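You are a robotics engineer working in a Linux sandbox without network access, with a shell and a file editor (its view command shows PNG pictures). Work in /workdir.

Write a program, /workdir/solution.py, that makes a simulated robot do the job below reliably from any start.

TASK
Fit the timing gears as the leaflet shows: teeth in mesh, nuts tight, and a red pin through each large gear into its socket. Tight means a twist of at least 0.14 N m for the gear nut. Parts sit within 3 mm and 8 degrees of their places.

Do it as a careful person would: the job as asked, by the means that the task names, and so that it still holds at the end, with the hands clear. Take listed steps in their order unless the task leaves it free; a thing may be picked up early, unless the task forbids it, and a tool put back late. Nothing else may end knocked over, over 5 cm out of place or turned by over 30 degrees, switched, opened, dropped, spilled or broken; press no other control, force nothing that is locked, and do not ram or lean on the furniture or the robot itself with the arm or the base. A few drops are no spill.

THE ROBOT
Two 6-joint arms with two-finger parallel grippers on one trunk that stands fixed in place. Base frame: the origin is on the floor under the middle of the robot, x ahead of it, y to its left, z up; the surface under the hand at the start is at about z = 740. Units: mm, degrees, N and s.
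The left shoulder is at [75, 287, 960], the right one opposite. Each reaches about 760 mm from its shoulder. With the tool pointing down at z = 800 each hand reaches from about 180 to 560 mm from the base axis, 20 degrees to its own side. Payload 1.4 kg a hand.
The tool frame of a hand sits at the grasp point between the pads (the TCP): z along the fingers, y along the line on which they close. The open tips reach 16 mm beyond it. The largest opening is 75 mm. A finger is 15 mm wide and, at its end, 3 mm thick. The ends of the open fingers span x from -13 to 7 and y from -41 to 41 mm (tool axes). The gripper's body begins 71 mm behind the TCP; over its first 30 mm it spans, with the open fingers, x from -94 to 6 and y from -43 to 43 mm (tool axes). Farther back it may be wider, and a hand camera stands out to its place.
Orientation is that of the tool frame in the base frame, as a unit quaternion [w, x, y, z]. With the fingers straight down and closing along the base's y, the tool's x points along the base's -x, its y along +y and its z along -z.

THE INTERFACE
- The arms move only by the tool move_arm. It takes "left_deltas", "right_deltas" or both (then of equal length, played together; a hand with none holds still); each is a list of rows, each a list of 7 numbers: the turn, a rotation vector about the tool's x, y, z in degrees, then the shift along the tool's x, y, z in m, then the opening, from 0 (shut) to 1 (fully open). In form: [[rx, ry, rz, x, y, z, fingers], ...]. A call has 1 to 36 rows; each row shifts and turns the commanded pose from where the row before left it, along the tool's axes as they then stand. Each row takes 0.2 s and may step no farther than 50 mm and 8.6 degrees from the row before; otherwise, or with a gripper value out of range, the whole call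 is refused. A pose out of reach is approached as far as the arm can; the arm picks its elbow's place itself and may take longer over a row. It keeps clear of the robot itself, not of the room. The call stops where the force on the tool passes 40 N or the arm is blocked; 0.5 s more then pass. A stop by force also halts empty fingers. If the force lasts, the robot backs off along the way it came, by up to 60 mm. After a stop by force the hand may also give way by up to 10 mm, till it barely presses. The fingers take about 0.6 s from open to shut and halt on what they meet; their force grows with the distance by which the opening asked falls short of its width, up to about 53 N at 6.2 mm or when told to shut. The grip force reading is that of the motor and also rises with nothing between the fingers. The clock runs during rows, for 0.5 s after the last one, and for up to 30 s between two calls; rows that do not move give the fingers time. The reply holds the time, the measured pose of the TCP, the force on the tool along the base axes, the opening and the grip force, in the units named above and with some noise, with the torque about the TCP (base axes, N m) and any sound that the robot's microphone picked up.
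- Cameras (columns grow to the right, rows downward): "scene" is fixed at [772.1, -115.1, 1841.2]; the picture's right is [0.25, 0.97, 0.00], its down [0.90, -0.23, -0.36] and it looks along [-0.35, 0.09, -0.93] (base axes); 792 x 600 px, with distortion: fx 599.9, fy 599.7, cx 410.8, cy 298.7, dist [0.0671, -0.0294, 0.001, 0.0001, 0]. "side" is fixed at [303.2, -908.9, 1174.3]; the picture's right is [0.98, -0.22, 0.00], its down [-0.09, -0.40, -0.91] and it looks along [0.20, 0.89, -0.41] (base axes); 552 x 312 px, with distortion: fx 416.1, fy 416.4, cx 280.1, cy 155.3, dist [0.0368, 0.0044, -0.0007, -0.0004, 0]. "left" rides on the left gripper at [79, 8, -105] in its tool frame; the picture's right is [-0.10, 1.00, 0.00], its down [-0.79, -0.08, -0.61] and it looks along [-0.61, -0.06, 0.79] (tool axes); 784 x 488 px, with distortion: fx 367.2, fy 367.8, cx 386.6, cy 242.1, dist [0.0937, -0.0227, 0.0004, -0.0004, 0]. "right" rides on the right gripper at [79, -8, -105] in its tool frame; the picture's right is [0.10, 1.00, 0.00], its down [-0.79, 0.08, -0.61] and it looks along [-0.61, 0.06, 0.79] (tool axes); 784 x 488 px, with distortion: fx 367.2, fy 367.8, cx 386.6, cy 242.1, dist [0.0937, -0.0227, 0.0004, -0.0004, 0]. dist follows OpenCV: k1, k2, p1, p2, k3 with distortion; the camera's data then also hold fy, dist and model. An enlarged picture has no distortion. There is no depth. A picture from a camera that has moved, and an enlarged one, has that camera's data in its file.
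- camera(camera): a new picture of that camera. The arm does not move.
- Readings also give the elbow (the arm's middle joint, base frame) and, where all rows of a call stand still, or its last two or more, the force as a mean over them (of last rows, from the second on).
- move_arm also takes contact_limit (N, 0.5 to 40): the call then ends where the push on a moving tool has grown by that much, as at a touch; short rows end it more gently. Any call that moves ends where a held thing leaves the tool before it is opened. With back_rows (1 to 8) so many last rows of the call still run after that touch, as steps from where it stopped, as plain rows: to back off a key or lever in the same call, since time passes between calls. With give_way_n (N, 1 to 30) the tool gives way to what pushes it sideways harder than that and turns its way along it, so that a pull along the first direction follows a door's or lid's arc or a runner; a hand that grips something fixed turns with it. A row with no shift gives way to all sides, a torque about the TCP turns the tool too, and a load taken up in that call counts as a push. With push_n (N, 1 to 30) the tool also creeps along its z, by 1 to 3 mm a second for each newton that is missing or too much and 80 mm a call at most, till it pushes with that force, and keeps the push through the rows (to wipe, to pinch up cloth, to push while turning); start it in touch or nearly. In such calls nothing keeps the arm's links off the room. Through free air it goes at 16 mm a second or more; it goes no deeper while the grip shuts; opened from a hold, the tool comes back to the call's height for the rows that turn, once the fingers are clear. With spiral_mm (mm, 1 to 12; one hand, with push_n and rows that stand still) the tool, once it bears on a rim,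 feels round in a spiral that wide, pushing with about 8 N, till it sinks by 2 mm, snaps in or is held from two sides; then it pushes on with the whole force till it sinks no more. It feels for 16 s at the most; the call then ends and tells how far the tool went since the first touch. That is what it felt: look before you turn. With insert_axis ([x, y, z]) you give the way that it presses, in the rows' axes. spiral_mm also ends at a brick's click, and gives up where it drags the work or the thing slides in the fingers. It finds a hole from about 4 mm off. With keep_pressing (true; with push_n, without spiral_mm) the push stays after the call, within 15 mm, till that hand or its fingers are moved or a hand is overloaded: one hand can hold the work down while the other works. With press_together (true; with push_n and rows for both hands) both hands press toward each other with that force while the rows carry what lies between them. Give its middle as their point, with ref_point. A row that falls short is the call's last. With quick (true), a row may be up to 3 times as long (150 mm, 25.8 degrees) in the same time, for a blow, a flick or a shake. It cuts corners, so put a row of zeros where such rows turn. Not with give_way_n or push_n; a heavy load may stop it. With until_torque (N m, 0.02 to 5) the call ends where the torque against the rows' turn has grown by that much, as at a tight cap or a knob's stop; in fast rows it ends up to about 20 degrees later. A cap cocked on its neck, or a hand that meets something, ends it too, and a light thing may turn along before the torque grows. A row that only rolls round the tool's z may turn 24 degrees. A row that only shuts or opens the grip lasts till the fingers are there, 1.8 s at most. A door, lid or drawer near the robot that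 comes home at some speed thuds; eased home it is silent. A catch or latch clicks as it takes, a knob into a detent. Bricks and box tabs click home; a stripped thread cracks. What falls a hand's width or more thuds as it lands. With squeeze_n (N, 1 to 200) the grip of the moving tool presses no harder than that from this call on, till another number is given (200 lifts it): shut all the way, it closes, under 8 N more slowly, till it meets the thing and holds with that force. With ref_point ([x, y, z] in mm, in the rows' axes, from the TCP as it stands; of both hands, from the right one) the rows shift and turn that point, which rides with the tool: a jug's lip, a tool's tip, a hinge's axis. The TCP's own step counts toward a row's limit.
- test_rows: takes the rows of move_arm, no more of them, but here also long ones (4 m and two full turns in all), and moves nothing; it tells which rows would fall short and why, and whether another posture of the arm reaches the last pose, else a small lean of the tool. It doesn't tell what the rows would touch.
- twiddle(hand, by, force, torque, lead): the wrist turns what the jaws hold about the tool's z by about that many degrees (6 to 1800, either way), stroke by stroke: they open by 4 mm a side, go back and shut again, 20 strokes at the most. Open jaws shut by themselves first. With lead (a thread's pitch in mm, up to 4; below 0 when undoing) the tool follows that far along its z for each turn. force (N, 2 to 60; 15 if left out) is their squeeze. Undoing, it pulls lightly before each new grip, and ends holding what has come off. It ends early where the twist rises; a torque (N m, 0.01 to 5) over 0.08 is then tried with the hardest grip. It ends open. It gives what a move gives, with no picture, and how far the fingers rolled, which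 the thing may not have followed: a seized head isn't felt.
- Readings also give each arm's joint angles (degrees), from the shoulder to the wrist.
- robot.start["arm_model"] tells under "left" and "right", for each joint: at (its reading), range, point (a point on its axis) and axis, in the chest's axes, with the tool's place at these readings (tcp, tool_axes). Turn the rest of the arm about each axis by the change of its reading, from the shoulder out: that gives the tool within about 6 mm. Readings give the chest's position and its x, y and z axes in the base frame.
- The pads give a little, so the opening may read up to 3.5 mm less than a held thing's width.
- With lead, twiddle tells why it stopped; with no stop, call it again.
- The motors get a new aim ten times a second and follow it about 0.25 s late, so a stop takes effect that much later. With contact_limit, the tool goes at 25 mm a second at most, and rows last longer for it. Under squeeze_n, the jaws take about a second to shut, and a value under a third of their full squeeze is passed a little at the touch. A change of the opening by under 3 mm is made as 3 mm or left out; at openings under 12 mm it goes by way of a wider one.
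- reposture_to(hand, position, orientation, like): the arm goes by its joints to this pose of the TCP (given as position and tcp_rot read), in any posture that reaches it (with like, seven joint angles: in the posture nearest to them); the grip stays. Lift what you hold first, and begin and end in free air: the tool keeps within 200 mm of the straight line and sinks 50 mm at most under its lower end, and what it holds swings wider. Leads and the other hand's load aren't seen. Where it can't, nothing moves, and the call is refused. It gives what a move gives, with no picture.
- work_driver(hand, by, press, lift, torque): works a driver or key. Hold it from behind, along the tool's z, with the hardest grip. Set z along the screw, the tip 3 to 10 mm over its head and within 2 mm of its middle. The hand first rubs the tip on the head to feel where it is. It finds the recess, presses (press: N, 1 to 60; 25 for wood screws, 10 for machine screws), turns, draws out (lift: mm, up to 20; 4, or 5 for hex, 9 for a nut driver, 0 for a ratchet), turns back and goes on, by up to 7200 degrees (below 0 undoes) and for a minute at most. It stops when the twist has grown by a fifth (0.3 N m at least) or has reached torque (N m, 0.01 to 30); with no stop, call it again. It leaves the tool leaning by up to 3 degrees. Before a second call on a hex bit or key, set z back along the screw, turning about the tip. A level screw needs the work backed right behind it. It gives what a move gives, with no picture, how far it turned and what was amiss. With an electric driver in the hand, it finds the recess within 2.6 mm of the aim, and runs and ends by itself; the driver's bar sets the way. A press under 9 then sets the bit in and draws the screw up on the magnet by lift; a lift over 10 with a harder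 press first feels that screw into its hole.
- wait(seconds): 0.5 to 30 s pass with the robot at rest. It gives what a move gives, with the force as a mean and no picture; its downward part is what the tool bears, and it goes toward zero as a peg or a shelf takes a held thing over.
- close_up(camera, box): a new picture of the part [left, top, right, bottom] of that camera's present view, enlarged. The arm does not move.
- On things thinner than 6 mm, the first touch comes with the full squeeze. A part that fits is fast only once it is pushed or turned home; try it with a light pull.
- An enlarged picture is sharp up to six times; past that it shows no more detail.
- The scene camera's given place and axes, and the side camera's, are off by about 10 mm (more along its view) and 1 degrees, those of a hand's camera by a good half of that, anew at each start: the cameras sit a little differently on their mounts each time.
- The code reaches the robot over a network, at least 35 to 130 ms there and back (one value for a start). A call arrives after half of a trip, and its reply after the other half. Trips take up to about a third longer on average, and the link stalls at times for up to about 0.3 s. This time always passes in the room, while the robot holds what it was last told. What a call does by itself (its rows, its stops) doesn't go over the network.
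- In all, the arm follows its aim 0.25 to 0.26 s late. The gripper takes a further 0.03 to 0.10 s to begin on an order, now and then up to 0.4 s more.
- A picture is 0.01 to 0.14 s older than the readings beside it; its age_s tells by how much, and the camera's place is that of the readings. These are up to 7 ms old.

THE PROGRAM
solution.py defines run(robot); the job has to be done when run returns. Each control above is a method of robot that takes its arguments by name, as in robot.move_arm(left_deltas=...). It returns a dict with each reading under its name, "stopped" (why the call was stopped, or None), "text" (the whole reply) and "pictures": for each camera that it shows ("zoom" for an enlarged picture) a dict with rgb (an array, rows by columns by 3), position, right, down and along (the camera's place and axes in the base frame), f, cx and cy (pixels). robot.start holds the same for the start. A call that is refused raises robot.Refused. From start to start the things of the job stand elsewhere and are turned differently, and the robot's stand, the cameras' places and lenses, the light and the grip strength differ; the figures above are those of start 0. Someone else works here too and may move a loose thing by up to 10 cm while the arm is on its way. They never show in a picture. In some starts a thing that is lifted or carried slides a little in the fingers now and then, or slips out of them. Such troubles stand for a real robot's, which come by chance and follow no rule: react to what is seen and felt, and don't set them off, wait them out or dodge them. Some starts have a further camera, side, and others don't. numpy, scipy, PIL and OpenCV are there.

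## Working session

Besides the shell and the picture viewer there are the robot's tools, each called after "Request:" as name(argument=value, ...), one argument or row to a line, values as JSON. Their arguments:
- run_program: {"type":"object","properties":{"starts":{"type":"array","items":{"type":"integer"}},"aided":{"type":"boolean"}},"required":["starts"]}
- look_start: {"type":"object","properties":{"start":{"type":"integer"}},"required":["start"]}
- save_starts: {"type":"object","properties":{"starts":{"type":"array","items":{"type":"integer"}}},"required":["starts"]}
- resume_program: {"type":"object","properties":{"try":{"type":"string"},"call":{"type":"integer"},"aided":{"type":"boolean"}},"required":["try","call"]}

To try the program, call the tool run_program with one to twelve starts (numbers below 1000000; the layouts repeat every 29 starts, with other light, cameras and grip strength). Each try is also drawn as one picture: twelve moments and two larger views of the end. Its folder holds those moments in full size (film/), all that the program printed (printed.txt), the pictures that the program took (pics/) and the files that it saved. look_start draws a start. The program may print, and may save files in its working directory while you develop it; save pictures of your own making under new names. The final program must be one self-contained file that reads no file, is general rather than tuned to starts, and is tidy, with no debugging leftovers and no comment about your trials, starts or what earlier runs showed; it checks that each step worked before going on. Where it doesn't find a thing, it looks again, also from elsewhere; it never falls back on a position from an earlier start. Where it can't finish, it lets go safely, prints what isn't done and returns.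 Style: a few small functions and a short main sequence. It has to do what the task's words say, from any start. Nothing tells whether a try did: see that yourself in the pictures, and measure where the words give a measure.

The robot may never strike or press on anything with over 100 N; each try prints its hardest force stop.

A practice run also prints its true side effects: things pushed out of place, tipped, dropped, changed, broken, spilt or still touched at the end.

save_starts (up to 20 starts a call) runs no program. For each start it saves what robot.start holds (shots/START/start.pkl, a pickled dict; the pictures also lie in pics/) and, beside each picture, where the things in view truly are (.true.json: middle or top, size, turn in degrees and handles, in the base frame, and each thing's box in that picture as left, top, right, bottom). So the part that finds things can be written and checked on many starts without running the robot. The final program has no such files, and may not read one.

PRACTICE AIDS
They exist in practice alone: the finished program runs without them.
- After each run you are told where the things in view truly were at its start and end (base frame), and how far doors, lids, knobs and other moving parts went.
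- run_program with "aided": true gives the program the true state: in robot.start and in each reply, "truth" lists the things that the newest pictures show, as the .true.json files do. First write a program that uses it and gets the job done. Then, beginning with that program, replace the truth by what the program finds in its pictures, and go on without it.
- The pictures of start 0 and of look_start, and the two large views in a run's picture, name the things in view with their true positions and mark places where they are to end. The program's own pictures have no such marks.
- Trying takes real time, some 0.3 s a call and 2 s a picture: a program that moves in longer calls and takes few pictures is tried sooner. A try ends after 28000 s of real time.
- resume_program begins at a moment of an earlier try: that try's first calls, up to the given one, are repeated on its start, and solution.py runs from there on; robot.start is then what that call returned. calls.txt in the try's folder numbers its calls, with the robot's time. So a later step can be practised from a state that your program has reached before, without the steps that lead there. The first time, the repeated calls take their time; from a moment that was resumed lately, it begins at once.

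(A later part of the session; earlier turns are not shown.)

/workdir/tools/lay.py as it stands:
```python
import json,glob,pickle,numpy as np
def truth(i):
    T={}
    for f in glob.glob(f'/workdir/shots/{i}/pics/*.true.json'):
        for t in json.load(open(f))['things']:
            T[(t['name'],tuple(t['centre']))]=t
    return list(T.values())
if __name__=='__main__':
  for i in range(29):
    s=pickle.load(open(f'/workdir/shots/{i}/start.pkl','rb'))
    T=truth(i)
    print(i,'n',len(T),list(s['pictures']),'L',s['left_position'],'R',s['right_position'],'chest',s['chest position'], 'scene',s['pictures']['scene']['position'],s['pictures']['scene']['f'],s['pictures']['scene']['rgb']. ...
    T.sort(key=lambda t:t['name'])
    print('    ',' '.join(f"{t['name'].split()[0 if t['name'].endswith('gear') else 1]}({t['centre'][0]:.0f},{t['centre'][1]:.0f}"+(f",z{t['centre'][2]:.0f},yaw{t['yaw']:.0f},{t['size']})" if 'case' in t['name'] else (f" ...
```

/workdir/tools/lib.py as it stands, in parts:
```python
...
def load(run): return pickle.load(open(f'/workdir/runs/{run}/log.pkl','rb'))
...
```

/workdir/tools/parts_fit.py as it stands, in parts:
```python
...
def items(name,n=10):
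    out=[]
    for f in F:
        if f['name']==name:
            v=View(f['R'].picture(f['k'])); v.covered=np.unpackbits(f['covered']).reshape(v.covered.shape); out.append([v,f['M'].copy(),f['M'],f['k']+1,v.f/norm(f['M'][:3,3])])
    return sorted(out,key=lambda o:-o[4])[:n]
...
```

```bash
cd /workdir && cat > tools/fol.py <<'E'
import pickle,sys,numpy as np
np.set_printoptions(suppress=True,precision=2,linewidth=250,floatmode='fixed',sign=' ')
F=pickle.load(open(sys.argv[1],'rb')); a,b=int(sys.argv[2]),int(sys.argv[3])
for f in F:
    if a<=f['n']<=b:
        last=f['path'][-1]-(f['path'][-2] if len(f['path'])>1 else f['q0'])
        print(f['n'],f['arm'][0],'%-10s'%([w for w in f['who'] if w!='go'][0]),'L%4.1f'%f['load'],'go',np.clip(f['path'][-1]-f['q0'],-9.9,9.9),'err',f['q']-f['path'][-1],'q-aim',f['q']-f['aim'],'tip',np.round(f['tip'],1))
E
python3 tools/fol.py /tmp/rp_020_start0/fol.pkl 90 305
```

```text
91 l swing      L 0.0 go [-9.90 -9.90  9.90 -7.74 -2.20 -6.53] err [-0.11 -0.45  0.55 -0.30 -0.01 -0.12] q-aim [ 0.05  0.16  0.26 -0.30  0.16  0.08] tip [-0.80  0.90  1.00]
93 l swing      L 0.0 go [-0.09  0.70 -1.12  0.59 -0.03 -0.19] err [-0.01 -0.29  0.60 -0.15  0.08  0.10] q-aim [ 0.12 -0.51  0.74 -0.41  0.15  0.26] tip [-2.20  0.30 -0.40]
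95 l grasp_part L 0.0 go [ 0.00  4.67  3.33 -8.03  0.02 -0.04] err [ 0.04 -0.16  0.17  0.19  0.03  0.04] q-aim [-0.02 -0.48  0.14  0.11 -0.03  0.08] tip [-1.50 -0.20  0.50]
97 l grasp_part L 0.0 go [ 0.12  2.30  0.67 -3.18  0.02  0.01] err [-0.01 -0.21  0.27  0.04 -0.02 -0.02] q-aim [-0.22 -0.61  0.36 -0.09 -0.08 -0.11] tip [-1.20  0.00  0.50]
99 l rise       L 4.5 go [-0.00 -7.42 -6.72  9.90 -0.00  0.00] err [ 0.02  0.07  0.13  0.26 -0.08  0.15] q-aim [-0.03  1.62  1.65 -0.08  0.07  0.07] tip [-2.10 -0.50 -1.20]
101 l swing      L 4.5 go [ 9.90  8.91 -9.90  7.44  6.56  9.90] err [ 0.11  0.34 -0.64  0.81 -0.20 -0.17] q-aim [-0.02  1.05  1.37  0.21 -0.27 -0.37] tip [-1.50 -0.90 -0.00]
104 l enter      L 4.5 go [-0.40  0.55  2.22 -3.18  0.01  0.02] err [-0.06  0.25 -0.86  1.27 -0.14 -0.11] q-aim [ 0.20  0.90  0.84  0.90 -0.03 -0.08] tip [-1.40  0.70  1.70]
107 l settle     L 4.5 go [ 0.14 -0.21  0.79 -1.28  0.01  0.02] err [ 0.06  0.22 -0.92  1.01 -0.26  0.02] q-aim [-0.02  1.50  0.91  0.66 -0.15  0.02] tip [-0.50 -1.20  2.20]
108 l press      L-1.5 go [ 0.03  0.38  2.05 -2.45  0.26 -0.01] err [-0.17  2.09 -0.79  0.58 -0.15 -0.09] q-aim [-0.10  0.64 -0.21  0.22 -0.34  0.08] tip [ -3.10   2.30 -13.20]
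109 l enter      L 4.5 go [ 0.12 -1.42  1.79 -2.53  0.15  0.08] err [ 0.13  0.80 -0.86  1.30  0.06  0.02] q-aim [ 0.09  2.08  0.83  1.09  0.02 -0.09] tip [-3.30  0.20 -2.90]
112 l settle     L 4.5 go [-0.34  1.34 -3.23  2.48 -1.03 -0.71] err [-0.25 -0.07 -0.19  0.36  0.05  0.05] q-aim [ 0.08  0.22  2.49 -0.59  0.43  0.39] tip [ 0.40  2.20  1.30]
113 l settle     L 4.5 go [ 0.42  0.06  0.21 -0.35 -0.04 -0.05] err [-0.14  0.91 -1.14  0.86 -0.11 -0.00] q-aim [-0.23  1.24  1.14  0.24  0.17  0.19] tip [ 0.40  0.80 -2.40]
114 l settle     L 4.5 go [ 0.18 -0.94  1.16 -0.86  0.11  0.00] err [-0.17  0.79 -1.44  1.18 -0.08 -0.11] q-aim [-0.28  1.85  0.90  0.45 -0.08 -0.09] tip [ 1.00  0.90 -0.20]
115 l settle     L 4.5 go [ 0.17 -0.79  1.44 -1.18  0.08  0.15] err [-0.14  0.79 -1.33  1.07 -0.08 -0.12] q-aim [-0.30  1.91  0.91  0.38 -0.09 -0.35] tip [ 0.80  0.80 -0.70]
116 l settle     L 4.5 go [ 0.14 -0.79  1.33 -1.07  0.08  0.13] err [-0.04  0.82 -1.38  1.09 -0.06 -0.03] q-aim [-0.24  1.99  0.80  0.40 -0.07 -0.30] tip [ 0.60 -0.00 -0.70]
117 l press      L-1.5 go [ 0.04 -0.17  2.35 -2.47  0.06  0.05] err [ 0.01  1.27 -0.38 -0.41  0.16  0.22] q-aim [-0.12  0.60  0.57 -1.14 -0.04  0.07] tip [ 0.40  0.10 -8.50]
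118 l press      L-1.5 go [-0.01  0.45  2.12 -3.01 -0.15 -0.22] err [-0.05  0.48 -1.30  1.23  0.02  0.05] q-aim [-0.06 -0.89 -0.42  0.52  0.14  0.24] tip [ 0.90  0.20  1.60]
121 l let_go     L 0.0 go [ 0.00  0.00  0.00  0.00  0.00  0.00] err [ 0.01  0.03 -0.25  0.18  0.10  0.17] q-aim [-0.02 -0.49  1.13 -0.67  0.09  0.14] tip [ 0.60 -0.10  0.80]
123 l rise       L 0.0 go [-0.00 -3.30 -4.70  7.93 -0.00 -0.00] err [ 0.02  0.84 -1.32  0.67 -0.03  0.02] q-aim [-0.01  0.56  0.44 -0.38 -0.03 -0.01] tip [ 1.80 -0.90 -0.90]
126 l swing      L 0.0 go [ 8.87  7.74 -9.90  9.90 -4.11 -9.90] err [ 0.10  0.86 -1.12  0.47  0.08  0.28] q-aim [-0.06 -0.71  1.77 -1.18  0.26  0.50] tip [ 0.40 -1.10 -2.20]
129 l swing      L 0.0 go [-9.90 -9.90  9.90 -9.90 -0.54 -0.57] err [ 0.06 -0.61 -0.07 -0.11 -0.14  0.01] q-aim [ 0.06 -0.31  0.47 -0.61 -0.00  0.06] tip [ 2.50  0.40  5.00]
131 l swing      L 0.0 go [-0.44  1.11 -1.19  0.51 -0.01 -0.87] err [ 0.00  0.02  0.44 -0.18 -0.05  0.14] q-aim [ 0.04 -0.40  0.94 -0.58 -0.05  0.22] tip [-1.50 -1.20 -2.10]
133 l grasp_part L 0.0 go [-0.21  3.96  3.87 -7.98  0.08 -0.22] err [ 0.01 -0.00 -0.14  0.34  0.07  0.06] q-aim [ 0.05 -0.43  0.17  0.04 -0.14  0.14] tip [-0.60 -0.20  0.50]
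135 l grasp_part L 0.0 go [-0.04  1.96  1.09 -3.31 -0.03 -0.08] err [ 0.03  0.05 -0.45  0.41  0.02  0.09] q-aim [-0.02 -0.41 -0.11  0.10  0.05  0.16] tip [ 0.90  0.30  1.40]
136 l settle     L 0.0 go [-0.03 -0.02  0.47 -0.40 -0.02 -0.09] err [-0.03 -0.11 -0.14  0.10 -0.02  0.15] q-aim [-0.08 -0.07  0.08 -0.10 -0.01  0.24] tip [ 0.70  0.50  1.40]
137 l settle     L 0.0 go [ 0.03  0.11  0.15 -0.09  0.02 -0.15] err [ 0.13  0.04  0.25 -0.32  0.28  0.04] q-aim [-0.05 -0.40  0.35 -0.40  0.21  0.13] tip [-0.20 -0.30 -1.30]
139 l rise       L 3.0 go [-0.00 -7.19 -6.85  9.90 -0.00  0.00] err [ 0.19 -0.15  0.51 -0.10  0.03  0.07] q-aim [ 0.07  1.04  1.74 -0.49  0.09 -0.06] tip [-1.10 -2.30 -1.10]
141 l swing      L 3.0 go [ 9.90  9.11 -9.90  7.61 -2.15 -6.81] err [ 0.33 -0.20  0.17  0.22  0.07  0.26] q-aim [ 0.28  0.16  1.76 -0.39  0.40  0.56] tip [-2.70 -1.70  0.80]
144 l enter      L 3.0 go [-0.49  1.18  1.37 -2.40 -0.25 -0.09] err [-0.19  0.16 -0.68  0.74  0.18 -0.11] q-aim [ 0.19  0.41  0.67  0.34  0.53  0.28] tip [ 1.10  2.00  1.60]
147 l settle     L 3.0 go [ 0.46  0.08  0.38 -0.62 -0.19  0.22] err [-0.07  0.12 -0.27  0.47  0.15  0.21] q-aim [-0.10  0.37  1.00  0.18  0.48  0.11] tip [-0.40  1.30  0.10]
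148 l press      L-1.5 go [ 0.08  0.43  1.35 -1.92 -0.15 -0.24] err [-0.09  1.85 -0.39  0.64 -0.05 -0.02] q-aim [-0.15  0.53  0.11  0.21  0.10  0.31] tip [ -4.70   3.40 -13.40]
149 l enter      L 3.0 go [ 0.08 -1.19  1.48 -2.61  0.05 -0.01] err [-0.01  0.31 -0.09  0.48  0.07 -0.04] q-aim [-0.07  1.26  1.25  0.16  0.10  0.05] tip [-2.00  1.50 -2.30]
152 l settle     L 3.0 go [ 0.24  0.52 -1.55  0.86  0.09  0.19] err [-0.16  0.09 -0.53  0.72 -0.20 -0.14] q-aim [-0.23  0.12  1.65 -0.18 -0.24 -0.28] tip [-0.00  1.00  1.50]
153 l settle     L 3.0 go [ 0.16 -0.09  0.59 -0.74  0.20  0.14] err [-0.05  0.01 -0.57  0.58 -0.15 -0.13] q-aim [-0.15  0.74  1.23  0.01 -0.20 -0.30] tip [ 0.50 -0.30  2.30]
154 l settle     L 3.0 go [ 0.04 -0.01  0.57 -0.58  0.15  0.13] err [-0.01  0.04 -0.27  0.27 -0.03 -0.11] q-aim [-0.03  0.46  1.35 -0.13 -0.08 -0.29] tip [ 0.20 -0.10  0.80]
155 l press      L-1.5 go [ 0.00  0.61  1.16 -1.64  0.03  0.11] err [-0.10  0.09 -1.01  1.63  0.07 -0.10] q-aim [-0.04 -1.43 -0.31  1.20 -0.04 -0.24] tip [-1.00  1.80  3.40]
158 l feel_in    L 0.0 go [ 0.00  0.00  0.00  0.00  0.00  0.00] err [-0.10  0.22 -0.68  0.51 -0.04  0.05] q-aim [-0.04 -0.43  0.50 -0.03 -0.02  0.11] tip [ 1.20  0.20  1.20]
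162 l press      L-1.5 go [ 0.94  5.63 -6.91  4.85  2.16  1.55] err [-0.34 -0.46 -2.35  3.09 -0.47 -0.43] q-aim [-0.45 -2.04 -1.11  2.32 -0.66 -0.56] tip [  1.70   1.10  13.80]
165 l press      L-2.0 go [ 0.28  0.65  2.16 -2.97  0.47  0.53] err [-0.17  0.11 -2.44  2.64 -0.29 -0.64] q-aim [-0.18 -1.59 -1.68  2.06 -0.49 -0.77] tip [ 2.00  0.10  9.50]
168 l press      L-3.0 go [ 0.15  0.13  1.92 -2.26  0.22  0.68] err [-0.13  0.44 -1.43  1.18 -0.22 -0.56] q-aim [ 0.00 -1.53 -0.84  0.69 -0.45 -0.68] tip [ 1.70 -0.00  2.50]
171 l let_go     L 0.0 go [ 0.00  0.00  0.00  0.00  0.00  0.00] err [ 0.03  0.63 -1.51  1.13 -0.18 -0.15] q-aim [ 0.10 -0.08 -0.17  0.49 -0.17 -0.09] tip [ 0.90 -1.40  1.30]
173 l rise       L 0.0 go [ 0.00 -2.79 -5.66  8.39 -0.00  0.00] err [-0.35  2.14 -1.68  0.73  0.51 -0.01] q-aim [-0.28  1.68  0.06 -0.13  0.52  0.05] tip [  2.00   4.10 -10.20]
176 l rise       L 0.0 go [-0.00 -0.44 -1.89  2.22 -0.00  0.00] err [-0.32  0.85 -1.28  0.54  0.60  0.02] q-aim [-0.41  0.40  1.15 -1.01  0.59 -0.06] tip [ 3.70  3.20 -1.40]
177 l swing      L 0.0 go [ 0.80  0.30 -9.90  9.90  0.14  7.67] err [-0.03  2.26 -1.98  1.03  1.16  0.20] q-aim [-0.44  0.66  1.32 -0.99  0.97 -0.25] tip [ 1.40  3.50 -9.60]
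181 l swing      L 0.0 go [-9.90 -9.90  9.90 -9.29  1.42  4.32] err [ 2.19 -1.35 -1.43  1.54  2.36  1.71] q-aim [ 1.86 -1.00  0.03  0.05  1.89  1.09] tip [ 0.30 -7.30 10.40]
182 r swing      L 0.0 go [ 9.90  9.90 -9.90 -9.90 -0.32  8.14] err [-0.02  0.25 -0.16  0.36 -0.36 -0.18] q-aim [ 0.01 -0.46  0.71  0.15 -0.10 -0.20] tip [-1.50  0.50 -1.70]
184 r swing      L 0.0 go [-0.58  0.60 -1.09  0.40  0.16 -0.13] err [-0.31  0.40 -0.66  0.27 -0.19 -0.32] q-aim [ 0.08 -0.45  0.60 -0.47 -0.29  0.10] tip [ 1.50 -2.40 -0.50]
186 r grasp_part L 0.0 go [ 0.69  2.48  5.82 -8.09  0.27  0.32] err [-0.30  0.19 -0.72  0.39 -0.12 -0.12] q-aim [-0.33 -0.45 -0.19  0.07 -0.26 -0.19] tip [ 2.10 -2.20  1.60]
188 r grasp_part L 0.0 go [ 0.67  1.33  2.08 -3.29  0.35  0.12] err [-0.09  0.47 -0.98  0.45 -0.09  0.23] q-aim [-0.21 -0.04 -0.79  0.35 -0.25  0.08] tip [ 2.00 -0.00  0.30]
189 r settle     L 0.0 go [ 0.09 -0.52  0.96 -0.47  0.10 -0.23] err [-0.00  0.54 -0.92  0.79 -0.05  0.08] q-aim [-0.13  0.94 -1.07  0.86 -0.22  0.33] tip [-0.20  0.20 -0.90]
191 r rise       L 4.5 go [-0.00 -4.67 -9.17  9.90 -0.00 -0.00] err [ 0.02  0.65 -0.98  1.57 -0.19  0.06] q-aim [ 0.07  2.70  0.35  1.57 -0.04  0.06] tip [-3.90  0.10 -2.00]
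193 r swing      L 4.5 go [ 9.90 -7.24  9.90 -5.65 -9.90 -9.90] err [ 0.06 -0.15 -0.20  1.10 -0.58 -0.22] q-aim [ 0.00  1.61  1.26  1.04  0.13  0.01] tip [-4.20  0.20  1.70]
196 r enter      L 4.5 go [ 0.02  0.61  2.39 -4.02  0.40  0.15] err [-0.03  0.49 -1.34  1.84 -0.10  0.31] q-aim [ 0.09  1.20  0.54  1.63  0.31  0.18] tip [-2.20 -1.00  1.20]
199 r settle     L 4.5 go [-0.02 -0.62  1.88 -2.39  0.28 -0.33] err [-0.15  0.40 -1.51  1.86 -0.26 -0.20] q-aim [ 0.08  1.66  0.66  1.58  0.14  0.10] tip [-0.70 -1.20  2.90]
200 r settle     L 4.5 go [ 0.09 -0.40  1.52 -1.86  0.26  0.22] err [ 0.04  0.62 -1.81  2.02 -0.17  0.18] q-aim [ 0.03  1.75  0.39  1.84  0.22  0.04] tip [-1.40  0.40  2.40]
201 r settle     L 4.5 go [ 0.01 -0.62  1.82 -2.02  0.18 -0.18] err [-0.13  0.41 -1.09  1.16 -0.30  0.06] q-aim [ 0.05  1.44  1.15  1.04  0.11  0.37] tip [-0.20 -0.40  1.20]
202 r press      L-1.5 go [ 0.09  0.10  2.22 -2.61  0.31 -0.06] err [-0.05  2.05 -0.74  0.57 -0.03 -0.22] q-aim [-0.03  0.12  0.26  0.09 -0.32  0.14] tip [ -3.20  -2.30 -14.60]
203 r enter      L 4.5 go [ 0.06 -1.37  1.83 -2.50  0.04  0.23] err [-0.16  1.08 -1.38  1.59 -0.30 -0.04] q-aim [-0.09  2.08  0.83  1.52  0.20 -0.17] tip [-1.80 -1.60 -3.60]
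206 r settle     L 4.5 go [ 0.32  0.80 -2.20  1.65  0.78 -0.07] err [-0.10  0.80 -1.91  1.53 -0.23 -0.03] q-aim [-0.11  0.83  1.32  0.69  0.12  0.24] tip [ 1.20  0.40  1.50]
207 r settle     L 4.5 go [ 0.10 -0.84  1.94 -1.47  0.25  0.02] err [-0.12  0.71 -2.01  1.68 -0.26 -0.04] q-aim [-0.13  1.61  0.52  1.33  0.10 -0.04] tip [ 1.30  0.40  2.80]
208 r settle     L 4.5 go [ 0.12 -0.71  2.01 -1.68  0.26  0.04] err [-0.13  0.70 -1.96  1.63 -0.26 -0.05] q-aim [-0.15  1.70  0.21  1.55  0.09 -0.09] tip [ 1.30  0.30  2.60]
209 r settle     L 4.5 go [ 0.13 -0.70  1.96 -1.63  0.26  0.05] err [-0.11  0.77 -1.58  1.41 -0.28 -0.05] q-aim [-0.15  1.86  0.24  1.59  0.06 -0.13] tip [ 0.20 -0.10  0.20]
210 r press      L-1.5 go [ 0.11 -0.21  2.57 -2.79  0.29  0.05] err [-0.10  2.17 -1.10 -0.14 -0.10 -0.07] q-aim [-0.15  1.09 -0.48 -0.30 -0.41 -0.05] tip [  0.50  -0.50 -13.50]
211 r press      L-1.5 go [ 0.10 -0.58  2.89 -3.23  0.11  0.07] err [-0.05  0.96 -2.16  1.99 -0.08 -0.01] q-aim [-0.10 -0.13 -1.50  1.82 -0.38 -0.04] tip [ 0.40 -0.00  0.80]
214 r let_go     L 0.0 go [ 0.00  0.00  0.00  0.00  0.00  0.00] err [-0.02  0.82 -1.65  1.50 -0.03 -0.06] q-aim [ 0.10 -0.14 -0.45  1.23  0.01  0.05] tip [ 0.00 -0.10 -0.10]
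216 r rise       L 0.0 go [-0.00 -2.87 -5.11  7.86  0.00 -0.00] err [-0.12  0.97 -1.35  0.03 -0.08  0.04] q-aim [ 0.00  0.39  0.03 -0.36 -0.05  0.16] tip [ 4.00  1.30 -1.90]
219 r swing      L 0.0 go [ 9.03 -1.53 -7.99  9.90  8.26  9.90] err [ 0.16  0.64 -0.57 -0.19 -0.13  0.22] q-aim [ 0.11  0.59 -0.06 -0.23 -0.29  0.12] tip [ 0.50  2.90 -2.70]
224 r swing      L 0.0 go [-9.90 -9.90  9.90  3.19  2.20 -4.33] err [ 0.62 -0.36  0.71 -0.13  0.68  0.35] q-aim [ 0.46 -0.10  0.23  0.14  0.31  0.29] tip [ 0.10  1.80 -2.50]
225 l swing      L 0.0 go [ 9.90  9.90  9.90 -9.90 -2.79  9.90] err [ 0.43  0.33 -0.70  0.22  1.41  0.12] q-aim [ 0.03  0.42 -0.71 -0.29  1.57 -0.32] tip [ 1.90  3.00  0.60]
227 l swing      L 0.0 go [-1.38 -0.03 -0.20  0.08 -1.46 -1.19] err [ 0.04 -0.16 -0.45  0.20  1.44  0.50] q-aim [-0.11  0.61 -0.33 -0.48  1.59  0.40] tip [ 0.70  4.60  2.20]
229 l grasp_part L 0.0 go [ 0.00  6.00  4.75 -9.90 -1.48 -0.42] err [-0.10 -0.38 -0.11  0.19  1.56  0.03] q-aim [-0.62 -0.04 -0.76  0.08  1.69 -0.26] tip [-1.20  5.40  2.10]
231 l grasp_part L 0.0 go [ 0.04  3.28  0.87 -3.80 -1.45 -0.14] err [ 0.05 -0.25 -0.28  0.39  1.47  0.02] q-aim [-0.79  0.04 -1.09  0.47  1.58 -0.54] tip [-0.60  4.40  2.00]
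232 l settle     L 0.0 go [ 0.00  0.27  0.29 -0.38 -1.47 -0.02] err [ 0.27 -0.17 -0.23  0.23  1.50  0.29] q-aim [-0.71  0.09 -1.17  0.48  1.59 -0.64] tip [-0.00  3.30  1.40]
233 l settle     L 0.0 go [-0.31  0.17  0.23 -0.23 -1.50 -0.27] err [ 0.20 -0.17  0.08 -0.09  1.49  0.27] q-aim [-0.74  0.09 -0.99  0.30  1.58 -0.63] tip [-1.00  3.20  0.40]
234 l settle     L 0.0 go [-0.27  0.17 -0.09  0.09 -1.49 -0.27] err [ 0.33 -0.11  0.06 -0.01  1.51  0.23] q-aim [-0.76  0.15 -0.66  0.14  1.57 -0.82] tip [-1.20  2.40  0.10]
235 l settle     L 0.0 go [-0.29  0.11 -0.06  0.01 -1.51 -0.23] err [ 0.42 -0.13  0.09 -0.02  1.52  0.35] q-aim [-0.80  0.12 -0.66  0.26  1.57 -0.82] tip [-1.10  1.90  0.10]
236 l settle     L 0.0 go [-0.46  0.13 -0.09  0.02 -1.52 -0.37] err [ 0.41 -0.04  0.06  0.06  1.41  0.33] q-aim [-0.90  0.19 -0.64  0.32  1.46 -0.94] tip [-1.30  1.50 -0.20]
238 l rise       L 1.1 go [ 0.00 -9.90 -6.64  9.90 -0.00 -0.00] err [ 1.18 -0.17  0.22 -0.05  1.47  1.15] q-aim [-0.39  1.08 -0.15 -0.16  1.34 -0.42] tip [ 0.40 -2.70 -0.00]
240 l swing      L 1.1 go [ 9.90  9.90 -9.90  9.90 -1.53  4.43] err [ 0.65  2.20 -1.50  0.47  0.97  0.38] q-aim [-0.36  0.74  1.54 -0.95  1.14 -0.67] tip [ -0.40  -2.40 -10.20]
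243 l enter      L 1.1 go [-0.89 -1.07  2.84 -2.51 -0.98 -0.08] err [ 0.24  1.49 -2.26  1.08  0.91  0.26] q-aim [-0.35  1.13  0.51 -0.52  1.08 -0.29] tip [ 3.90 -1.50 -1.90]
246 l settle     L 1.1 go [-0.07 -1.41  2.23 -1.30 -1.01 -0.21] err [ 0.09  1.53 -1.78  1.13  0.98  0.24] q-aim [-0.55  1.52  0.49 -0.32  1.15 -0.33] tip [ 2.10  1.20 -4.00]
247 l settle     L 1.1 go [-0.09 -1.53  1.77 -1.13 -0.98 -0.24] err [ 0.09  1.53 -1.77  1.13  0.98  0.24] q-aim [-0.59  1.69  0.48 -0.47  1.14 -0.41] tip [ 2.10  1.20 -4.00]
248 l settle     L 1.1 go [-0.09 -1.53  1.77 -1.13 -0.98 -0.24] err [ 0.17  1.48 -1.67  1.09  0.98  0.31] q-aim [-0.59  1.79  0.56 -0.66  1.14 -0.41] tip [ 1.60  0.80 -4.00]
249 l settle     L 1.1 go [-0.17 -1.48  1.67 -1.09 -0.98 -0.33] err [ 0.26  1.50 -1.82  1.37  1.05  0.53] q-aim [-0.55  1.96  0.44 -0.55  1.20 -0.23] tip [ 0.80  0.60 -3.50]
250 l settle     L 1.1 go [-0.21 -1.50  1.82 -1.37 -1.04 -0.55] err [ 0.37  1.33 -1.67  1.45  1.15  0.48] q-aim [-0.46  1.89  0.66 -0.64  1.29 -0.31] tip [-0.10  0.50 -2.80]
251 l press      L-1.5 go [-0.35 -0.77  2.65 -2.92 -1.14 -0.48] err [ 0.28  1.50 -2.14  2.23  1.25  0.42] q-aim [-0.56  1.43 -0.29  0.11  1.25 -0.38] tip [-0.60  2.10 -2.00]
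252 l enter      L 1.1 go [-0.32 -0.75  3.24 -4.18 -1.20 -0.42] err [ 0.26  0.67 -1.79  1.99  1.08  0.47] q-aim [-0.58  1.42  0.43 -0.18  1.23 -0.33] tip [ 0.30  1.10  2.50]
255 l settle     L 1.1 go [-0.23 -0.69  1.95 -2.20 -1.36 -0.53] err [ 0.21  0.66 -1.94  1.80  1.19  0.49] q-aim [-0.66  1.36  0.20 -0.23  1.34 -0.34] tip [ 2.10  0.70  3.00]
256 l settle     L 1.1 go [-0.21 -0.66  1.94 -1.80 -1.18 -0.49] err [ 0.23  0.68 -1.54  1.39  1.18  0.51] q-aim [-0.69  1.43  0.29 -0.38  1.32 -0.37] tip [ 1.60  0.80  1.20]
257 l settle     L 1.1 go [-0.23 -0.68  1.53 -1.39 -1.18 -0.51] err [ 0.29  0.68 -1.58  1.44  1.18  0.56] q-aim [-0.69  1.48  0.07 -0.21  1.32 -0.37] tip [ 1.40  0.40  1.40]
258 l settle     L 1.1 go [-0.27 -0.68  1.57 -1.44 -1.18 -0.56] err [ 0.30  0.64 -1.48  1.39  1.19  0.59] q-aim [-0.70  1.48 -0.01 -0.13  1.32 -0.37] tip [ 1.10  0.40  1.30]
259 l settle     L 1.1 go [-0.29 -0.64  1.47 -1.39 -1.19 -0.59] err [ 0.35  0.69 -1.10  1.21  1.19  0.66] q-aim [-0.68  1.57  0.21 -0.18  1.32 -0.33] tip [-0.40  0.90 -0.60]
260 l press      L-1.5 go [-0.32 -0.01  1.91 -2.61 -1.19 -0.66] err [ 0.33  0.08 -1.37  2.16  1.24  0.56] q-aim [-0.71 -0.12 -0.51  0.82  1.24 -0.44] tip [-0.90  1.70  5.30]
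263 l feel_in    L 0.0 go [ 0.00  0.00  0.00  0.00  0.00  0.00] err [ 0.45  0.43 -0.88  0.86  1.08  0.72] q-aim [-0.76  0.55  0.56 -0.75  1.00 -0.49] tip [-0.20 -0.60  0.50]
267 l press      L-1.5 go [-1.27  2.66 -1.98  0.71 -2.64  0.16] err [ 0.94  0.15 -0.57  0.68  1.40  1.14] q-aim [-0.10 -0.38  0.52 -0.86  1.42 -0.27] tip [-1.90 -3.10  1.10]
270 l let_go     L 0.0 go [ 0.00  0.00  0.00  0.00  0.00  0.00] err [ 0.22  0.09 -0.42  0.40  0.48  0.43] q-aim [-0.98  0.30  0.87 -1.15  0.41 -0.77] tip [ 0.20 -0.70  1.00]
272 l rise       L 0.0 go [-0.00 -3.52 -4.67  8.13 -0.00  0.00] err [ 1.01  0.21 -1.65  1.66  0.25  0.90] q-aim [-0.18  0.46  0.39 -0.26  0.19 -0.30] tip [-3.40 -6.90  5.50]
275 l swing      L 0.0 go [-5.59  9.90 -9.90  9.90 -6.08 -9.90] err [ 0.75 -0.06 -0.66  0.63 -0.14  0.98] q-aim [ 0.05 -1.12  2.05 -1.30  0.00  0.32] tip [-3.80 -6.20  3.40]
280 l swing      L 0.0 go [ 9.90  5.52  4.59 -9.90  1.41 -1.88] err [ 0.69  0.51 -1.96  1.44  0.23  0.69] q-aim [ 0.01 -0.87  0.79 -0.34 -0.23  0.48] tip [-4.40 -5.80  4.20]
282 l swing      L 0.0 go [-9.90 -9.90  9.90  9.90  1.14  4.58] err [-0.20 -1.05  0.21  0.94  0.17  0.29] q-aim [-0.23 -0.34  0.67 -0.17 -0.12 -0.08] tip [-3.30 -5.80  0.90]
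283 r swing      L 0.0 go [ 9.90  9.90  9.90 -9.90  0.28  9.65] err [ 0.15  0.07 -0.69  0.85  0.13  0.15] q-aim [ 0.26 -0.54 -0.70  1.04  0.09  0.18] tip [ 0.60  1.10  1.80]
285 r grasp_part L 0.0 go [ 0.46  8.60  2.83 -9.90  1.37 -0.43] err [-0.09 -0.15  0.42 -0.18 -0.20 -0.09] q-aim [ 0.06 -0.79  0.33  0.13 -0.22  0.40] tip [-1.70 -0.60 -0.60]
287 r grasp_part L 0.0 go [ 0.36  2.15  0.67 -3.36  0.58  0.22] err [-0.27  0.06 -0.20  0.49 -0.46 -0.06] q-aim [-0.13 -0.64 -0.12  0.68 -0.48  0.00] tip [-0.50 -0.80 -0.30]
289 r rise       L 0.1 go [ 0.00 -9.90 -3.84  9.90  0.00 -0.00] err [-0.07  0.06  0.13 -0.26 -0.06  0.05] q-aim [ 0.21  0.14  0.63 -0.30  0.08  0.29] tip [ 0.20 -0.20 -0.70]
291 r swing      L 0.1 go [ 9.90  9.90 -9.90  9.90 -3.32 -5.43] err [ 0.03  0.02 -0.36  0.82  0.05 -0.03] q-aim [ 0.08 -0.53  0.16  0.63  0.35  0.37] tip [-1.50 -1.20  0.60]
294 r enter      L 0.1 go [-0.07  0.29  2.77 -3.59 -0.09  0.20] err [-0.15  0.34 -0.84  0.71 -0.23  0.02] q-aim [ 0.23 -0.46 -0.24  0.59  0.08  0.00] tip [ 0.60 -0.70  0.50]
297 r settle     L 0.1 go [-0.05 -0.35  1.01 -0.72  0.20 -0.12] err [-0.16 -0.17  0.37 -0.32 -0.09 -0.22] q-aim [ 0.15 -0.22  0.93 -0.39 -0.16  0.15] tip [ 1.10 -1.10  0.10]
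298 r settle     L 0.1 go [ 0.19  0.22 -0.39  0.30  0.09  0.21] err [ 0.09  0.25 -0.42  0.02  0.08  0.13] q-aim [ 0.06 -0.54  0.51 -0.33 -0.01  0.05] tip [ 0.30  1.40 -0.10]
299 r settle     L 0.1 go [ 0.07 -0.27  0.48 -0.01 -0.08 -0.15] err [-0.28  0.07 -0.63  0.38 -0.31 -0.07] q-aim [-0.26  0.21 -0.41  0.34 -0.04  0.29] tip [ 2.20 -0.80  2.50]
300 r settle     L 0.1 go [ 0.16 -0.08  0.64 -0.34  0.31  0.06] err [-0.17  0.16 -0.80  0.45  0.10  0.09] q-aim [-0.23  0.41 -0.97  0.83 -0.02  0.02] tip [ 2.30 -0.60  2.40]
301 r settle     L 0.1 go [ 0.17 -0.16  0.80 -0.45 -0.08 -0.09] err [ 0.03  0.38 -0.89  0.40 -0.34 -0.09] q-aim [-0.10  0.77 -1.51  1.08 -0.13  0.15] tip [ 0.10  1.80  0.90]
302 r press      L-1.5 go [ 0.09  0.06  2.02 -1.83  0.34  0.08] err [-0.02 -0.97  1.19 -0.68 -0.18  0.06] q-aim [-0.11 -1.88 -0.08 -0.07 -0.38 -0.06] tip [-0.20  0.30  4.00]
305 r feel_in    L 0.0 go [ 0.00  0.00  0.00  0.00  0.00  0.00] err [-0.06 -0.15  0.18 -0.16  0.15  0.08] q-aim [ 0.01 -0.09 -0.57  0.53  0.19  0.15] tip [ 0.90 -0.60  0.70]
```

```bash
cd /workdir && cat tools/lib.py tools/mos.py; python3 - <<'E'
import pickle
s,L=pickle.load(open('/workdir/runs/020_start0/log.pkl','rb'))
for k in (79,158,263,305): print(k+1,L[k][2] if 0 else {a:b for a,b in L[k][2].items() if 'deltas' not in a}); print(L[k][3]['text']); print(list(L[k][3].keys()))
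E
```

```text
import sys,glob,pickle,json,os,time
from PIL import Image
sys.path[:0]=['/workdir/tools']
from mos import mosaic
from lay import truth
def source(upto='z'):
    return ''.join(open(f).read() for f in sorted(glob.glob('/workdir/src/*.py')) if os.path.basename(f)[0]<=upto)
open('/tmp/src_all.py','w').write(source(os.environ.get('UPTO','z')))
exec(compile(open('/tmp/src_all.py').read(),'/tmp/src_all.py','exec'))
np.set_printoptions(suppress=True,linewidth=200,precision=2)
def load(run): return pickle.load(open(f'/workdir/runs/{run}/log.pkl','rb'))
def undist(p):
    K=np.array([[p['f'],0,p['cx']],[0,p['fy'],p['cy']],[0,0,1]]); K2=K.copy(); K2[1,1]=p['f']
    return {**p,'rgb':cv2.undistort(p['rgb'],K,np.array(p['dist']),None,K2)}
def draw(view,uv,col=(0,255,0),k=2,im=None,gam=0.7):
    if im is None: im=cv2.resize(((view.rgb/255.)**gam*255).astype(np.uint8),None,fx=k,fy=k,interpolation=cv2.INTER_CUBIC)
    for u in uv: cv2.circle(im,tuple(int(round(a)) for a in ((u+0.5)*k-0.5)*16),16,col,-1,cv2.LINE_AA,4)
    return im
def overlay(view,shape,M,**k):
    P,n=view.outline(shape,M); return draw(view,view.pixels(apply(M,P)),**k)
def sheet(ims,cols,w,out='/workdir/pics/a.png'):
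    ims=[cv2.resize(i,(w,int(i.shape[0]*w/i.shape[1])),interpolation=cv2.INTER_AREA) for i in ims]; h=max(i.shape[0] for i in ims)
    W=np.zeros((h*((len(ims)+cols-1)//cols),w*cols,3),np.uint8)
    for k,i in enumerate(ims): W[k//cols*h:k//cols*h+i.shape[0],k%cols*w:k%cols*w+w]=i
    Image.fromarray(W).save(out)
import sys
from PIL import Image, ImageDraw
def mosaic(files,out,cols=3,w=600):
    ims=[Image.open(f).convert('RGB') for f in files]
    ims=[i.resize((w,int(i.height*w/i.width)),Image.LANCZOS) for i in ims]
    h=max(i.height for i in ims)
    rows=(len(ims)+cols-1)//cols
    W=Image.new('RGB',(w*cols,h*rows))
    for k,(i,f) in enumerate(zip(ims,files)):
        ImageDraw.Draw(i).text((3,3),'/'.join(f.split('/')[-2:]),fill=(255,255,0))
        W.paste(i,((k%cols)*w,(k//cols)*h))
    W.save(out)
if __name__=='__main__':
    mosaic(sys.argv[4:],sys.argv[1],int(sys.argv[2]),int(sys.argv[3]))
80 {'push_n': 5, 'spiral_mm': 4, 'insert_axis': [0.23086966562042469, 0.028937799135589023, 0.9725542664949353]}
t: 101.0
left_position: [478.9, 57.3, 780.3]
left_tcp_rot: [0.111, 0.275, 0.954, -0.05]
left_wrist_force: [0.0, -0.4, 0.1]
left_mean force: [-0.7, 0.21, 3.03]
left_ft_torque: [0.05, 0.0, -0.01]
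left_width: 22.5
left_finger_force: 52.8
left_joint angles: [29.4, 54.2, 0.0, 70.5, 41.6, 87.4, -2.4]
left_elbow: [264.1, 185.0, 1114.0]
right_position: [138.8, -516.9, 1099.1]
right_tcp_rot: [0.244, 0.547, 0.781, -0.174]
right_wrist_force: [-0.3, -0.7, -1.0]
right_mean force: [0.23, 0.32, -0.17]
right_ft_torque: [0.02, 0.01, 0.01]
right_width: 75.0
right_finger_force: 0.1
right_joint angles: [-69.7, -25.0, 0.0, 99.8, 70.3, 90.5, 0.2]
right_elbow: [27.9, -213.9, 1198.9]
left joints allow a turn about the tool's z of: [120.0, -120.0]
the left tool went since the first touch: [3.0, -1.8, -24.6]
chest position: [0.1, 0.1, 960.0]
chest axes: [[1.0, 0.0, 0.0], [0.0, 1.0, 0.0], [0.0, 0.0, 1.0]]
stopped in row 3 (left hand): it sank and bears again, or is held from two sides; the commanded pose is now the measured one
['stopped', 'text', 't', 'left_position', 'left_tcp_rot', 'left_wrist_force', 'left_mean force', 'left_ft_torque', 'left_width', 'left_finger_force', 'left_joint angles', 'left_elbow', 'right_position', 'right_tcp_rot', 'right_wrist_force', 'right_mean force', 'right_ft_torque', 'right_width', 'right_finger_force', 'right_joint angles', 'right_elbow', "left joints allow a turn about the tool's z of", 'the left tool went since the first touch', 'chest position', 'chest axes', 'stopped in row 3 (left hand)', 'pictures']
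159 {'push_n': 5, 'spiral_mm': 4, 'insert_axis': [0.22202583616131336, 0.03730866106193298, 0.9743267377459346]}
t: 186.0
left_position: [479.7, 60.2, 800.2]
left_tcp_rot: [0.105, 0.359, 0.925, -0.068]
left_wrist_force: [-2.7, -0.2, 2.5]
left_mean force: [-0.47, 0.41, 2.73]
left_ft_torque: [-0.08, -0.1, 0.03]
left_width: 32.5
left_finger_force: 52.6
left_joint angles: [28.8, 52.8, 0.0, 68.5, 45.7, 84.0, -12.9]
left_elbow: [262.0, 188.9, 1120.1]
right_position: [138.7, -516.9, 1099.1]
right_tcp_rot: [0.244, 0.548, 0.781, -0.174]
right_wrist_force: [-0.6, 0.4, 0.6]
right_mean force: [0.07, -0.01, -0.01]
right_ft_torque: [0.01, 0.0, 0.01]
right_width: 75.0
right_finger_force: 0.2
right_joint angles: [-69.8, -25.0, 0.0, 99.8, 70.3, 90.4, 0.2]
right_elbow: [27.9, -213.9, 1198.9]
left joints allow a turn about the tool's z of: [100.0, -130.0]
the left tool went since the first touch: [1.6, -1.1, -7.0]
chest position: [-0.0, 0.1, 960.0]
chest axes: [[1.0, 0.0, 0.0001], [0.0, 1.0, 0.0], [-0.0001, 0.0, 1.0]]
['stopped', 'text', 't', 'left_position', 'left_tcp_rot', 'left_wrist_force', 'left_mean force', 'left_ft_torque', 'left_width', 'left_finger_force', 'left_joint angles', 'left_elbow', 'right_position', 'right_tcp_rot', 'right_wrist_force', 'right_mean force', 'right_ft_torque', 'right_width', 'right_finger_force', 'right_joint angles', 'right_elbow', "left joints allow a turn about the tool's z of", 'the left tool went since the first touch', 'chest position', 'chest axes', 'pictures']
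264 {'push_n': 5, 'spiral_mm': 4, 'insert_axis': [0.079051044749023, -0.01230560617351756, 0.9967946149437156]}
t: 310.9
left_position: [423.5, 55.5, 797.2]
left_tcp_rot: [0.052, 0.125, 0.991, 0.007]
left_wrist_force: [1.4, -1.4, 0.3]
left_mean force: [-0.22, 0.42, 4.04]
left_ft_torque: [0.0, -0.01, -0.01]
left_width: 28.5
left_finger_force: 53.1
left_joint angles: [33.3, 50.1, 0.0, 74.3, 50.7, 93.3, 18.8]
left_elbow: [245.9, 178.1, 1129.1]
right_position: [138.1, -516.3, 1097.1]
right_tcp_rot: [0.243, 0.548, 0.781, -0.175]
right_wrist_force: [0.2, -0.1, 0.6]
right_mean force: [0.16, 0.25, -0.16]
right_ft_torque: [0.0, 0.01, 0.0]
right_width: 74.5
right_finger_force: 0.1
right_joint angles: [-69.7, -25.3, 0.0, 100.5, 69.9, 90.6, 0.2]
right_elbow: [28.1, -213.1, 1198.9]
left joints allow a turn about the tool's z of: [140.0, -100.0]
the left tool went since the first touch: [0.3, -2.5, -13.9]
chest position: [0.1, 0.1, 960.0]
chest axes: [[1.0, 0.0, 0.0], [0.0, 1.0, 0.0], [0.0, 0.0, 1.0]]
stopped in row 3 (left hand): it sank and bears again, or is held from two sides; the commanded pose is now the measured one
['stopped', 'text', 't', 'left_position', 'left_tcp_rot', 'left_wrist_force', 'left_mean force', 'left_ft_torque', 'left_width', 'left_finger_force', 'left_joint angles', 'left_elbow', 'right_position', 'right_tcp_rot', 'right_wrist_force', 'right_mean force', 'right_ft_torque', 'right_width', 'right_finger_force', 'right_joint angles', 'right_elbow', "left joints allow a turn about the tool's z of", 'the left tool went since the first touch', 'chest position', 'chest axes', 'stopped in row 3 (left hand)', 'pictures']
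306 {'push_n': 5, 'spiral_mm': 4, 'insert_axis': [0.5258264826090879, -0.06762302885897828, 0.8478995436694682]}
t: 375.1
left_position: [135.4, 512.0, 1100.5]
left_tcp_rot: [0.245, -0.552, 0.778, 0.174]
left_wrist_force: [0.3, -0.3, -0.6]
left_mean force: [0.28, -0.19, -0.25]
left_ft_torque: [-0.01, -0.02, 0.04]
left_width: 41.5
left_finger_force: 0.1
left_joint angles: [-70.3, -26.0, 0.0, 100.0, 71.0, 90.2, 0.3]
left_elbow: [28.0, 210.1, 1197.0]
right_position: [503.0, 111.3, 795.4]
right_tcp_rot: [0.262, -0.303, 0.908, 0.124]
right_wrist_force: [-1.5, -2.5, 5.7]
right_mean force: [-2.32, -2.25, 5.16]
right_ft_torque: [-0.03, 0.0, 0.01]
right_width: 26.2
right_finger_force: 53.1
right_joint angles: [42.3, 65.7, 0.0, 49.3, 31.4, 89.2, 5.6]
right_elbow: [252.9, -125.1, 1068.9]
right joints allow a turn about the tool's z of: [110.0, -120.0]
the right tool went since the first touch: [-0.2, 0.1, 0.0]
chest position: [-0.0, -0.0, 960.0]
chest axes: [[1.0, 0.0, 0.0002], [0.0, 1.0, 0.0001], [-0.0002, -0.0001, 1.0]]
['stopped', 'text', 't', 'left_position', 'left_tcp_rot', 'left_wrist_force', 'left_mean force', 'left_ft_torque', 'left_width', 'left_finger_force', 'left_joint angles', 'left_elbow', 'right_position', 'right_tcp_rot', 'right_wrist_force', 'right_mean force', 'right_ft_torque', 'right_width', 'right_finger_force', 'right_joint angles', 'right_elbow', "right joints allow a turn about the tool's z of", 'the right tool went since the first touch', 'chest position', 'chest axes', 'pictures']
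```

```bash
cd /workdir && ls runs/020_start0/ov | sed -n '150,215p' | tr '\n' ' '; python3 tools/mos.py pics/a.png 3 600 runs/020_start0/ov/{0295_1,0303_1,0307_1,0308_1,0314_1,0319_1,0337_1,0339_1,0341_1}.jpg
```

```text
0320_1.jpg 0321_1.jpg 0322_1.jpg 0323_1.jpg 0324_1.jpg 0325_1.jpg 0326_1.jpg 0337_1.jpg 0339_1.jpg 0341_1.jpg 0346_1.jpg 0349_1.jpg 0349_2.jpg 0350_1.jpg 0352_1.jpg 0352_2.jpg 0353_1.jpg 0360_1.jpg 0361_1.jpg 0364_1.jpg 0365_1.jpg 0370_1.jpg 0371_1.jpg 0373_1.jpg 0374_1.jpg 0375_1.jpg 0376_1.jpg 0377_1.jpg 0378_1.jpg 0379_1.jpg 0380_1.jpg 0381_1.jpg 0382_1.jpg 0392_1.jpg 0394_1.jpg 0396_1.jpg 0402_1.jpg 0404_1.jpg 0405_1.jpg 0407_1.jpg 0408_1.jpg 0411_1.jpg 0412_1.jpg 0415_1.jpg 0416_1.jpg 0421_1.jpg 0422_1.jpg 0424_1.jpg 0425_1.jpg 0426_1.jpg 0427_1.jpg 0428_1.jpg 0429_1.jpg 0430_1.jpg 0431_1.jpg 0432_1.jpg 0433_1.jpg 0443_1.jpg 0445_1.jpg 0447_1.jpg 0452_1.jpg 0452_2.jpg 0455_1.jpg 0455_2.jpg 0456_1.jpg 0458_1.jpg 
```

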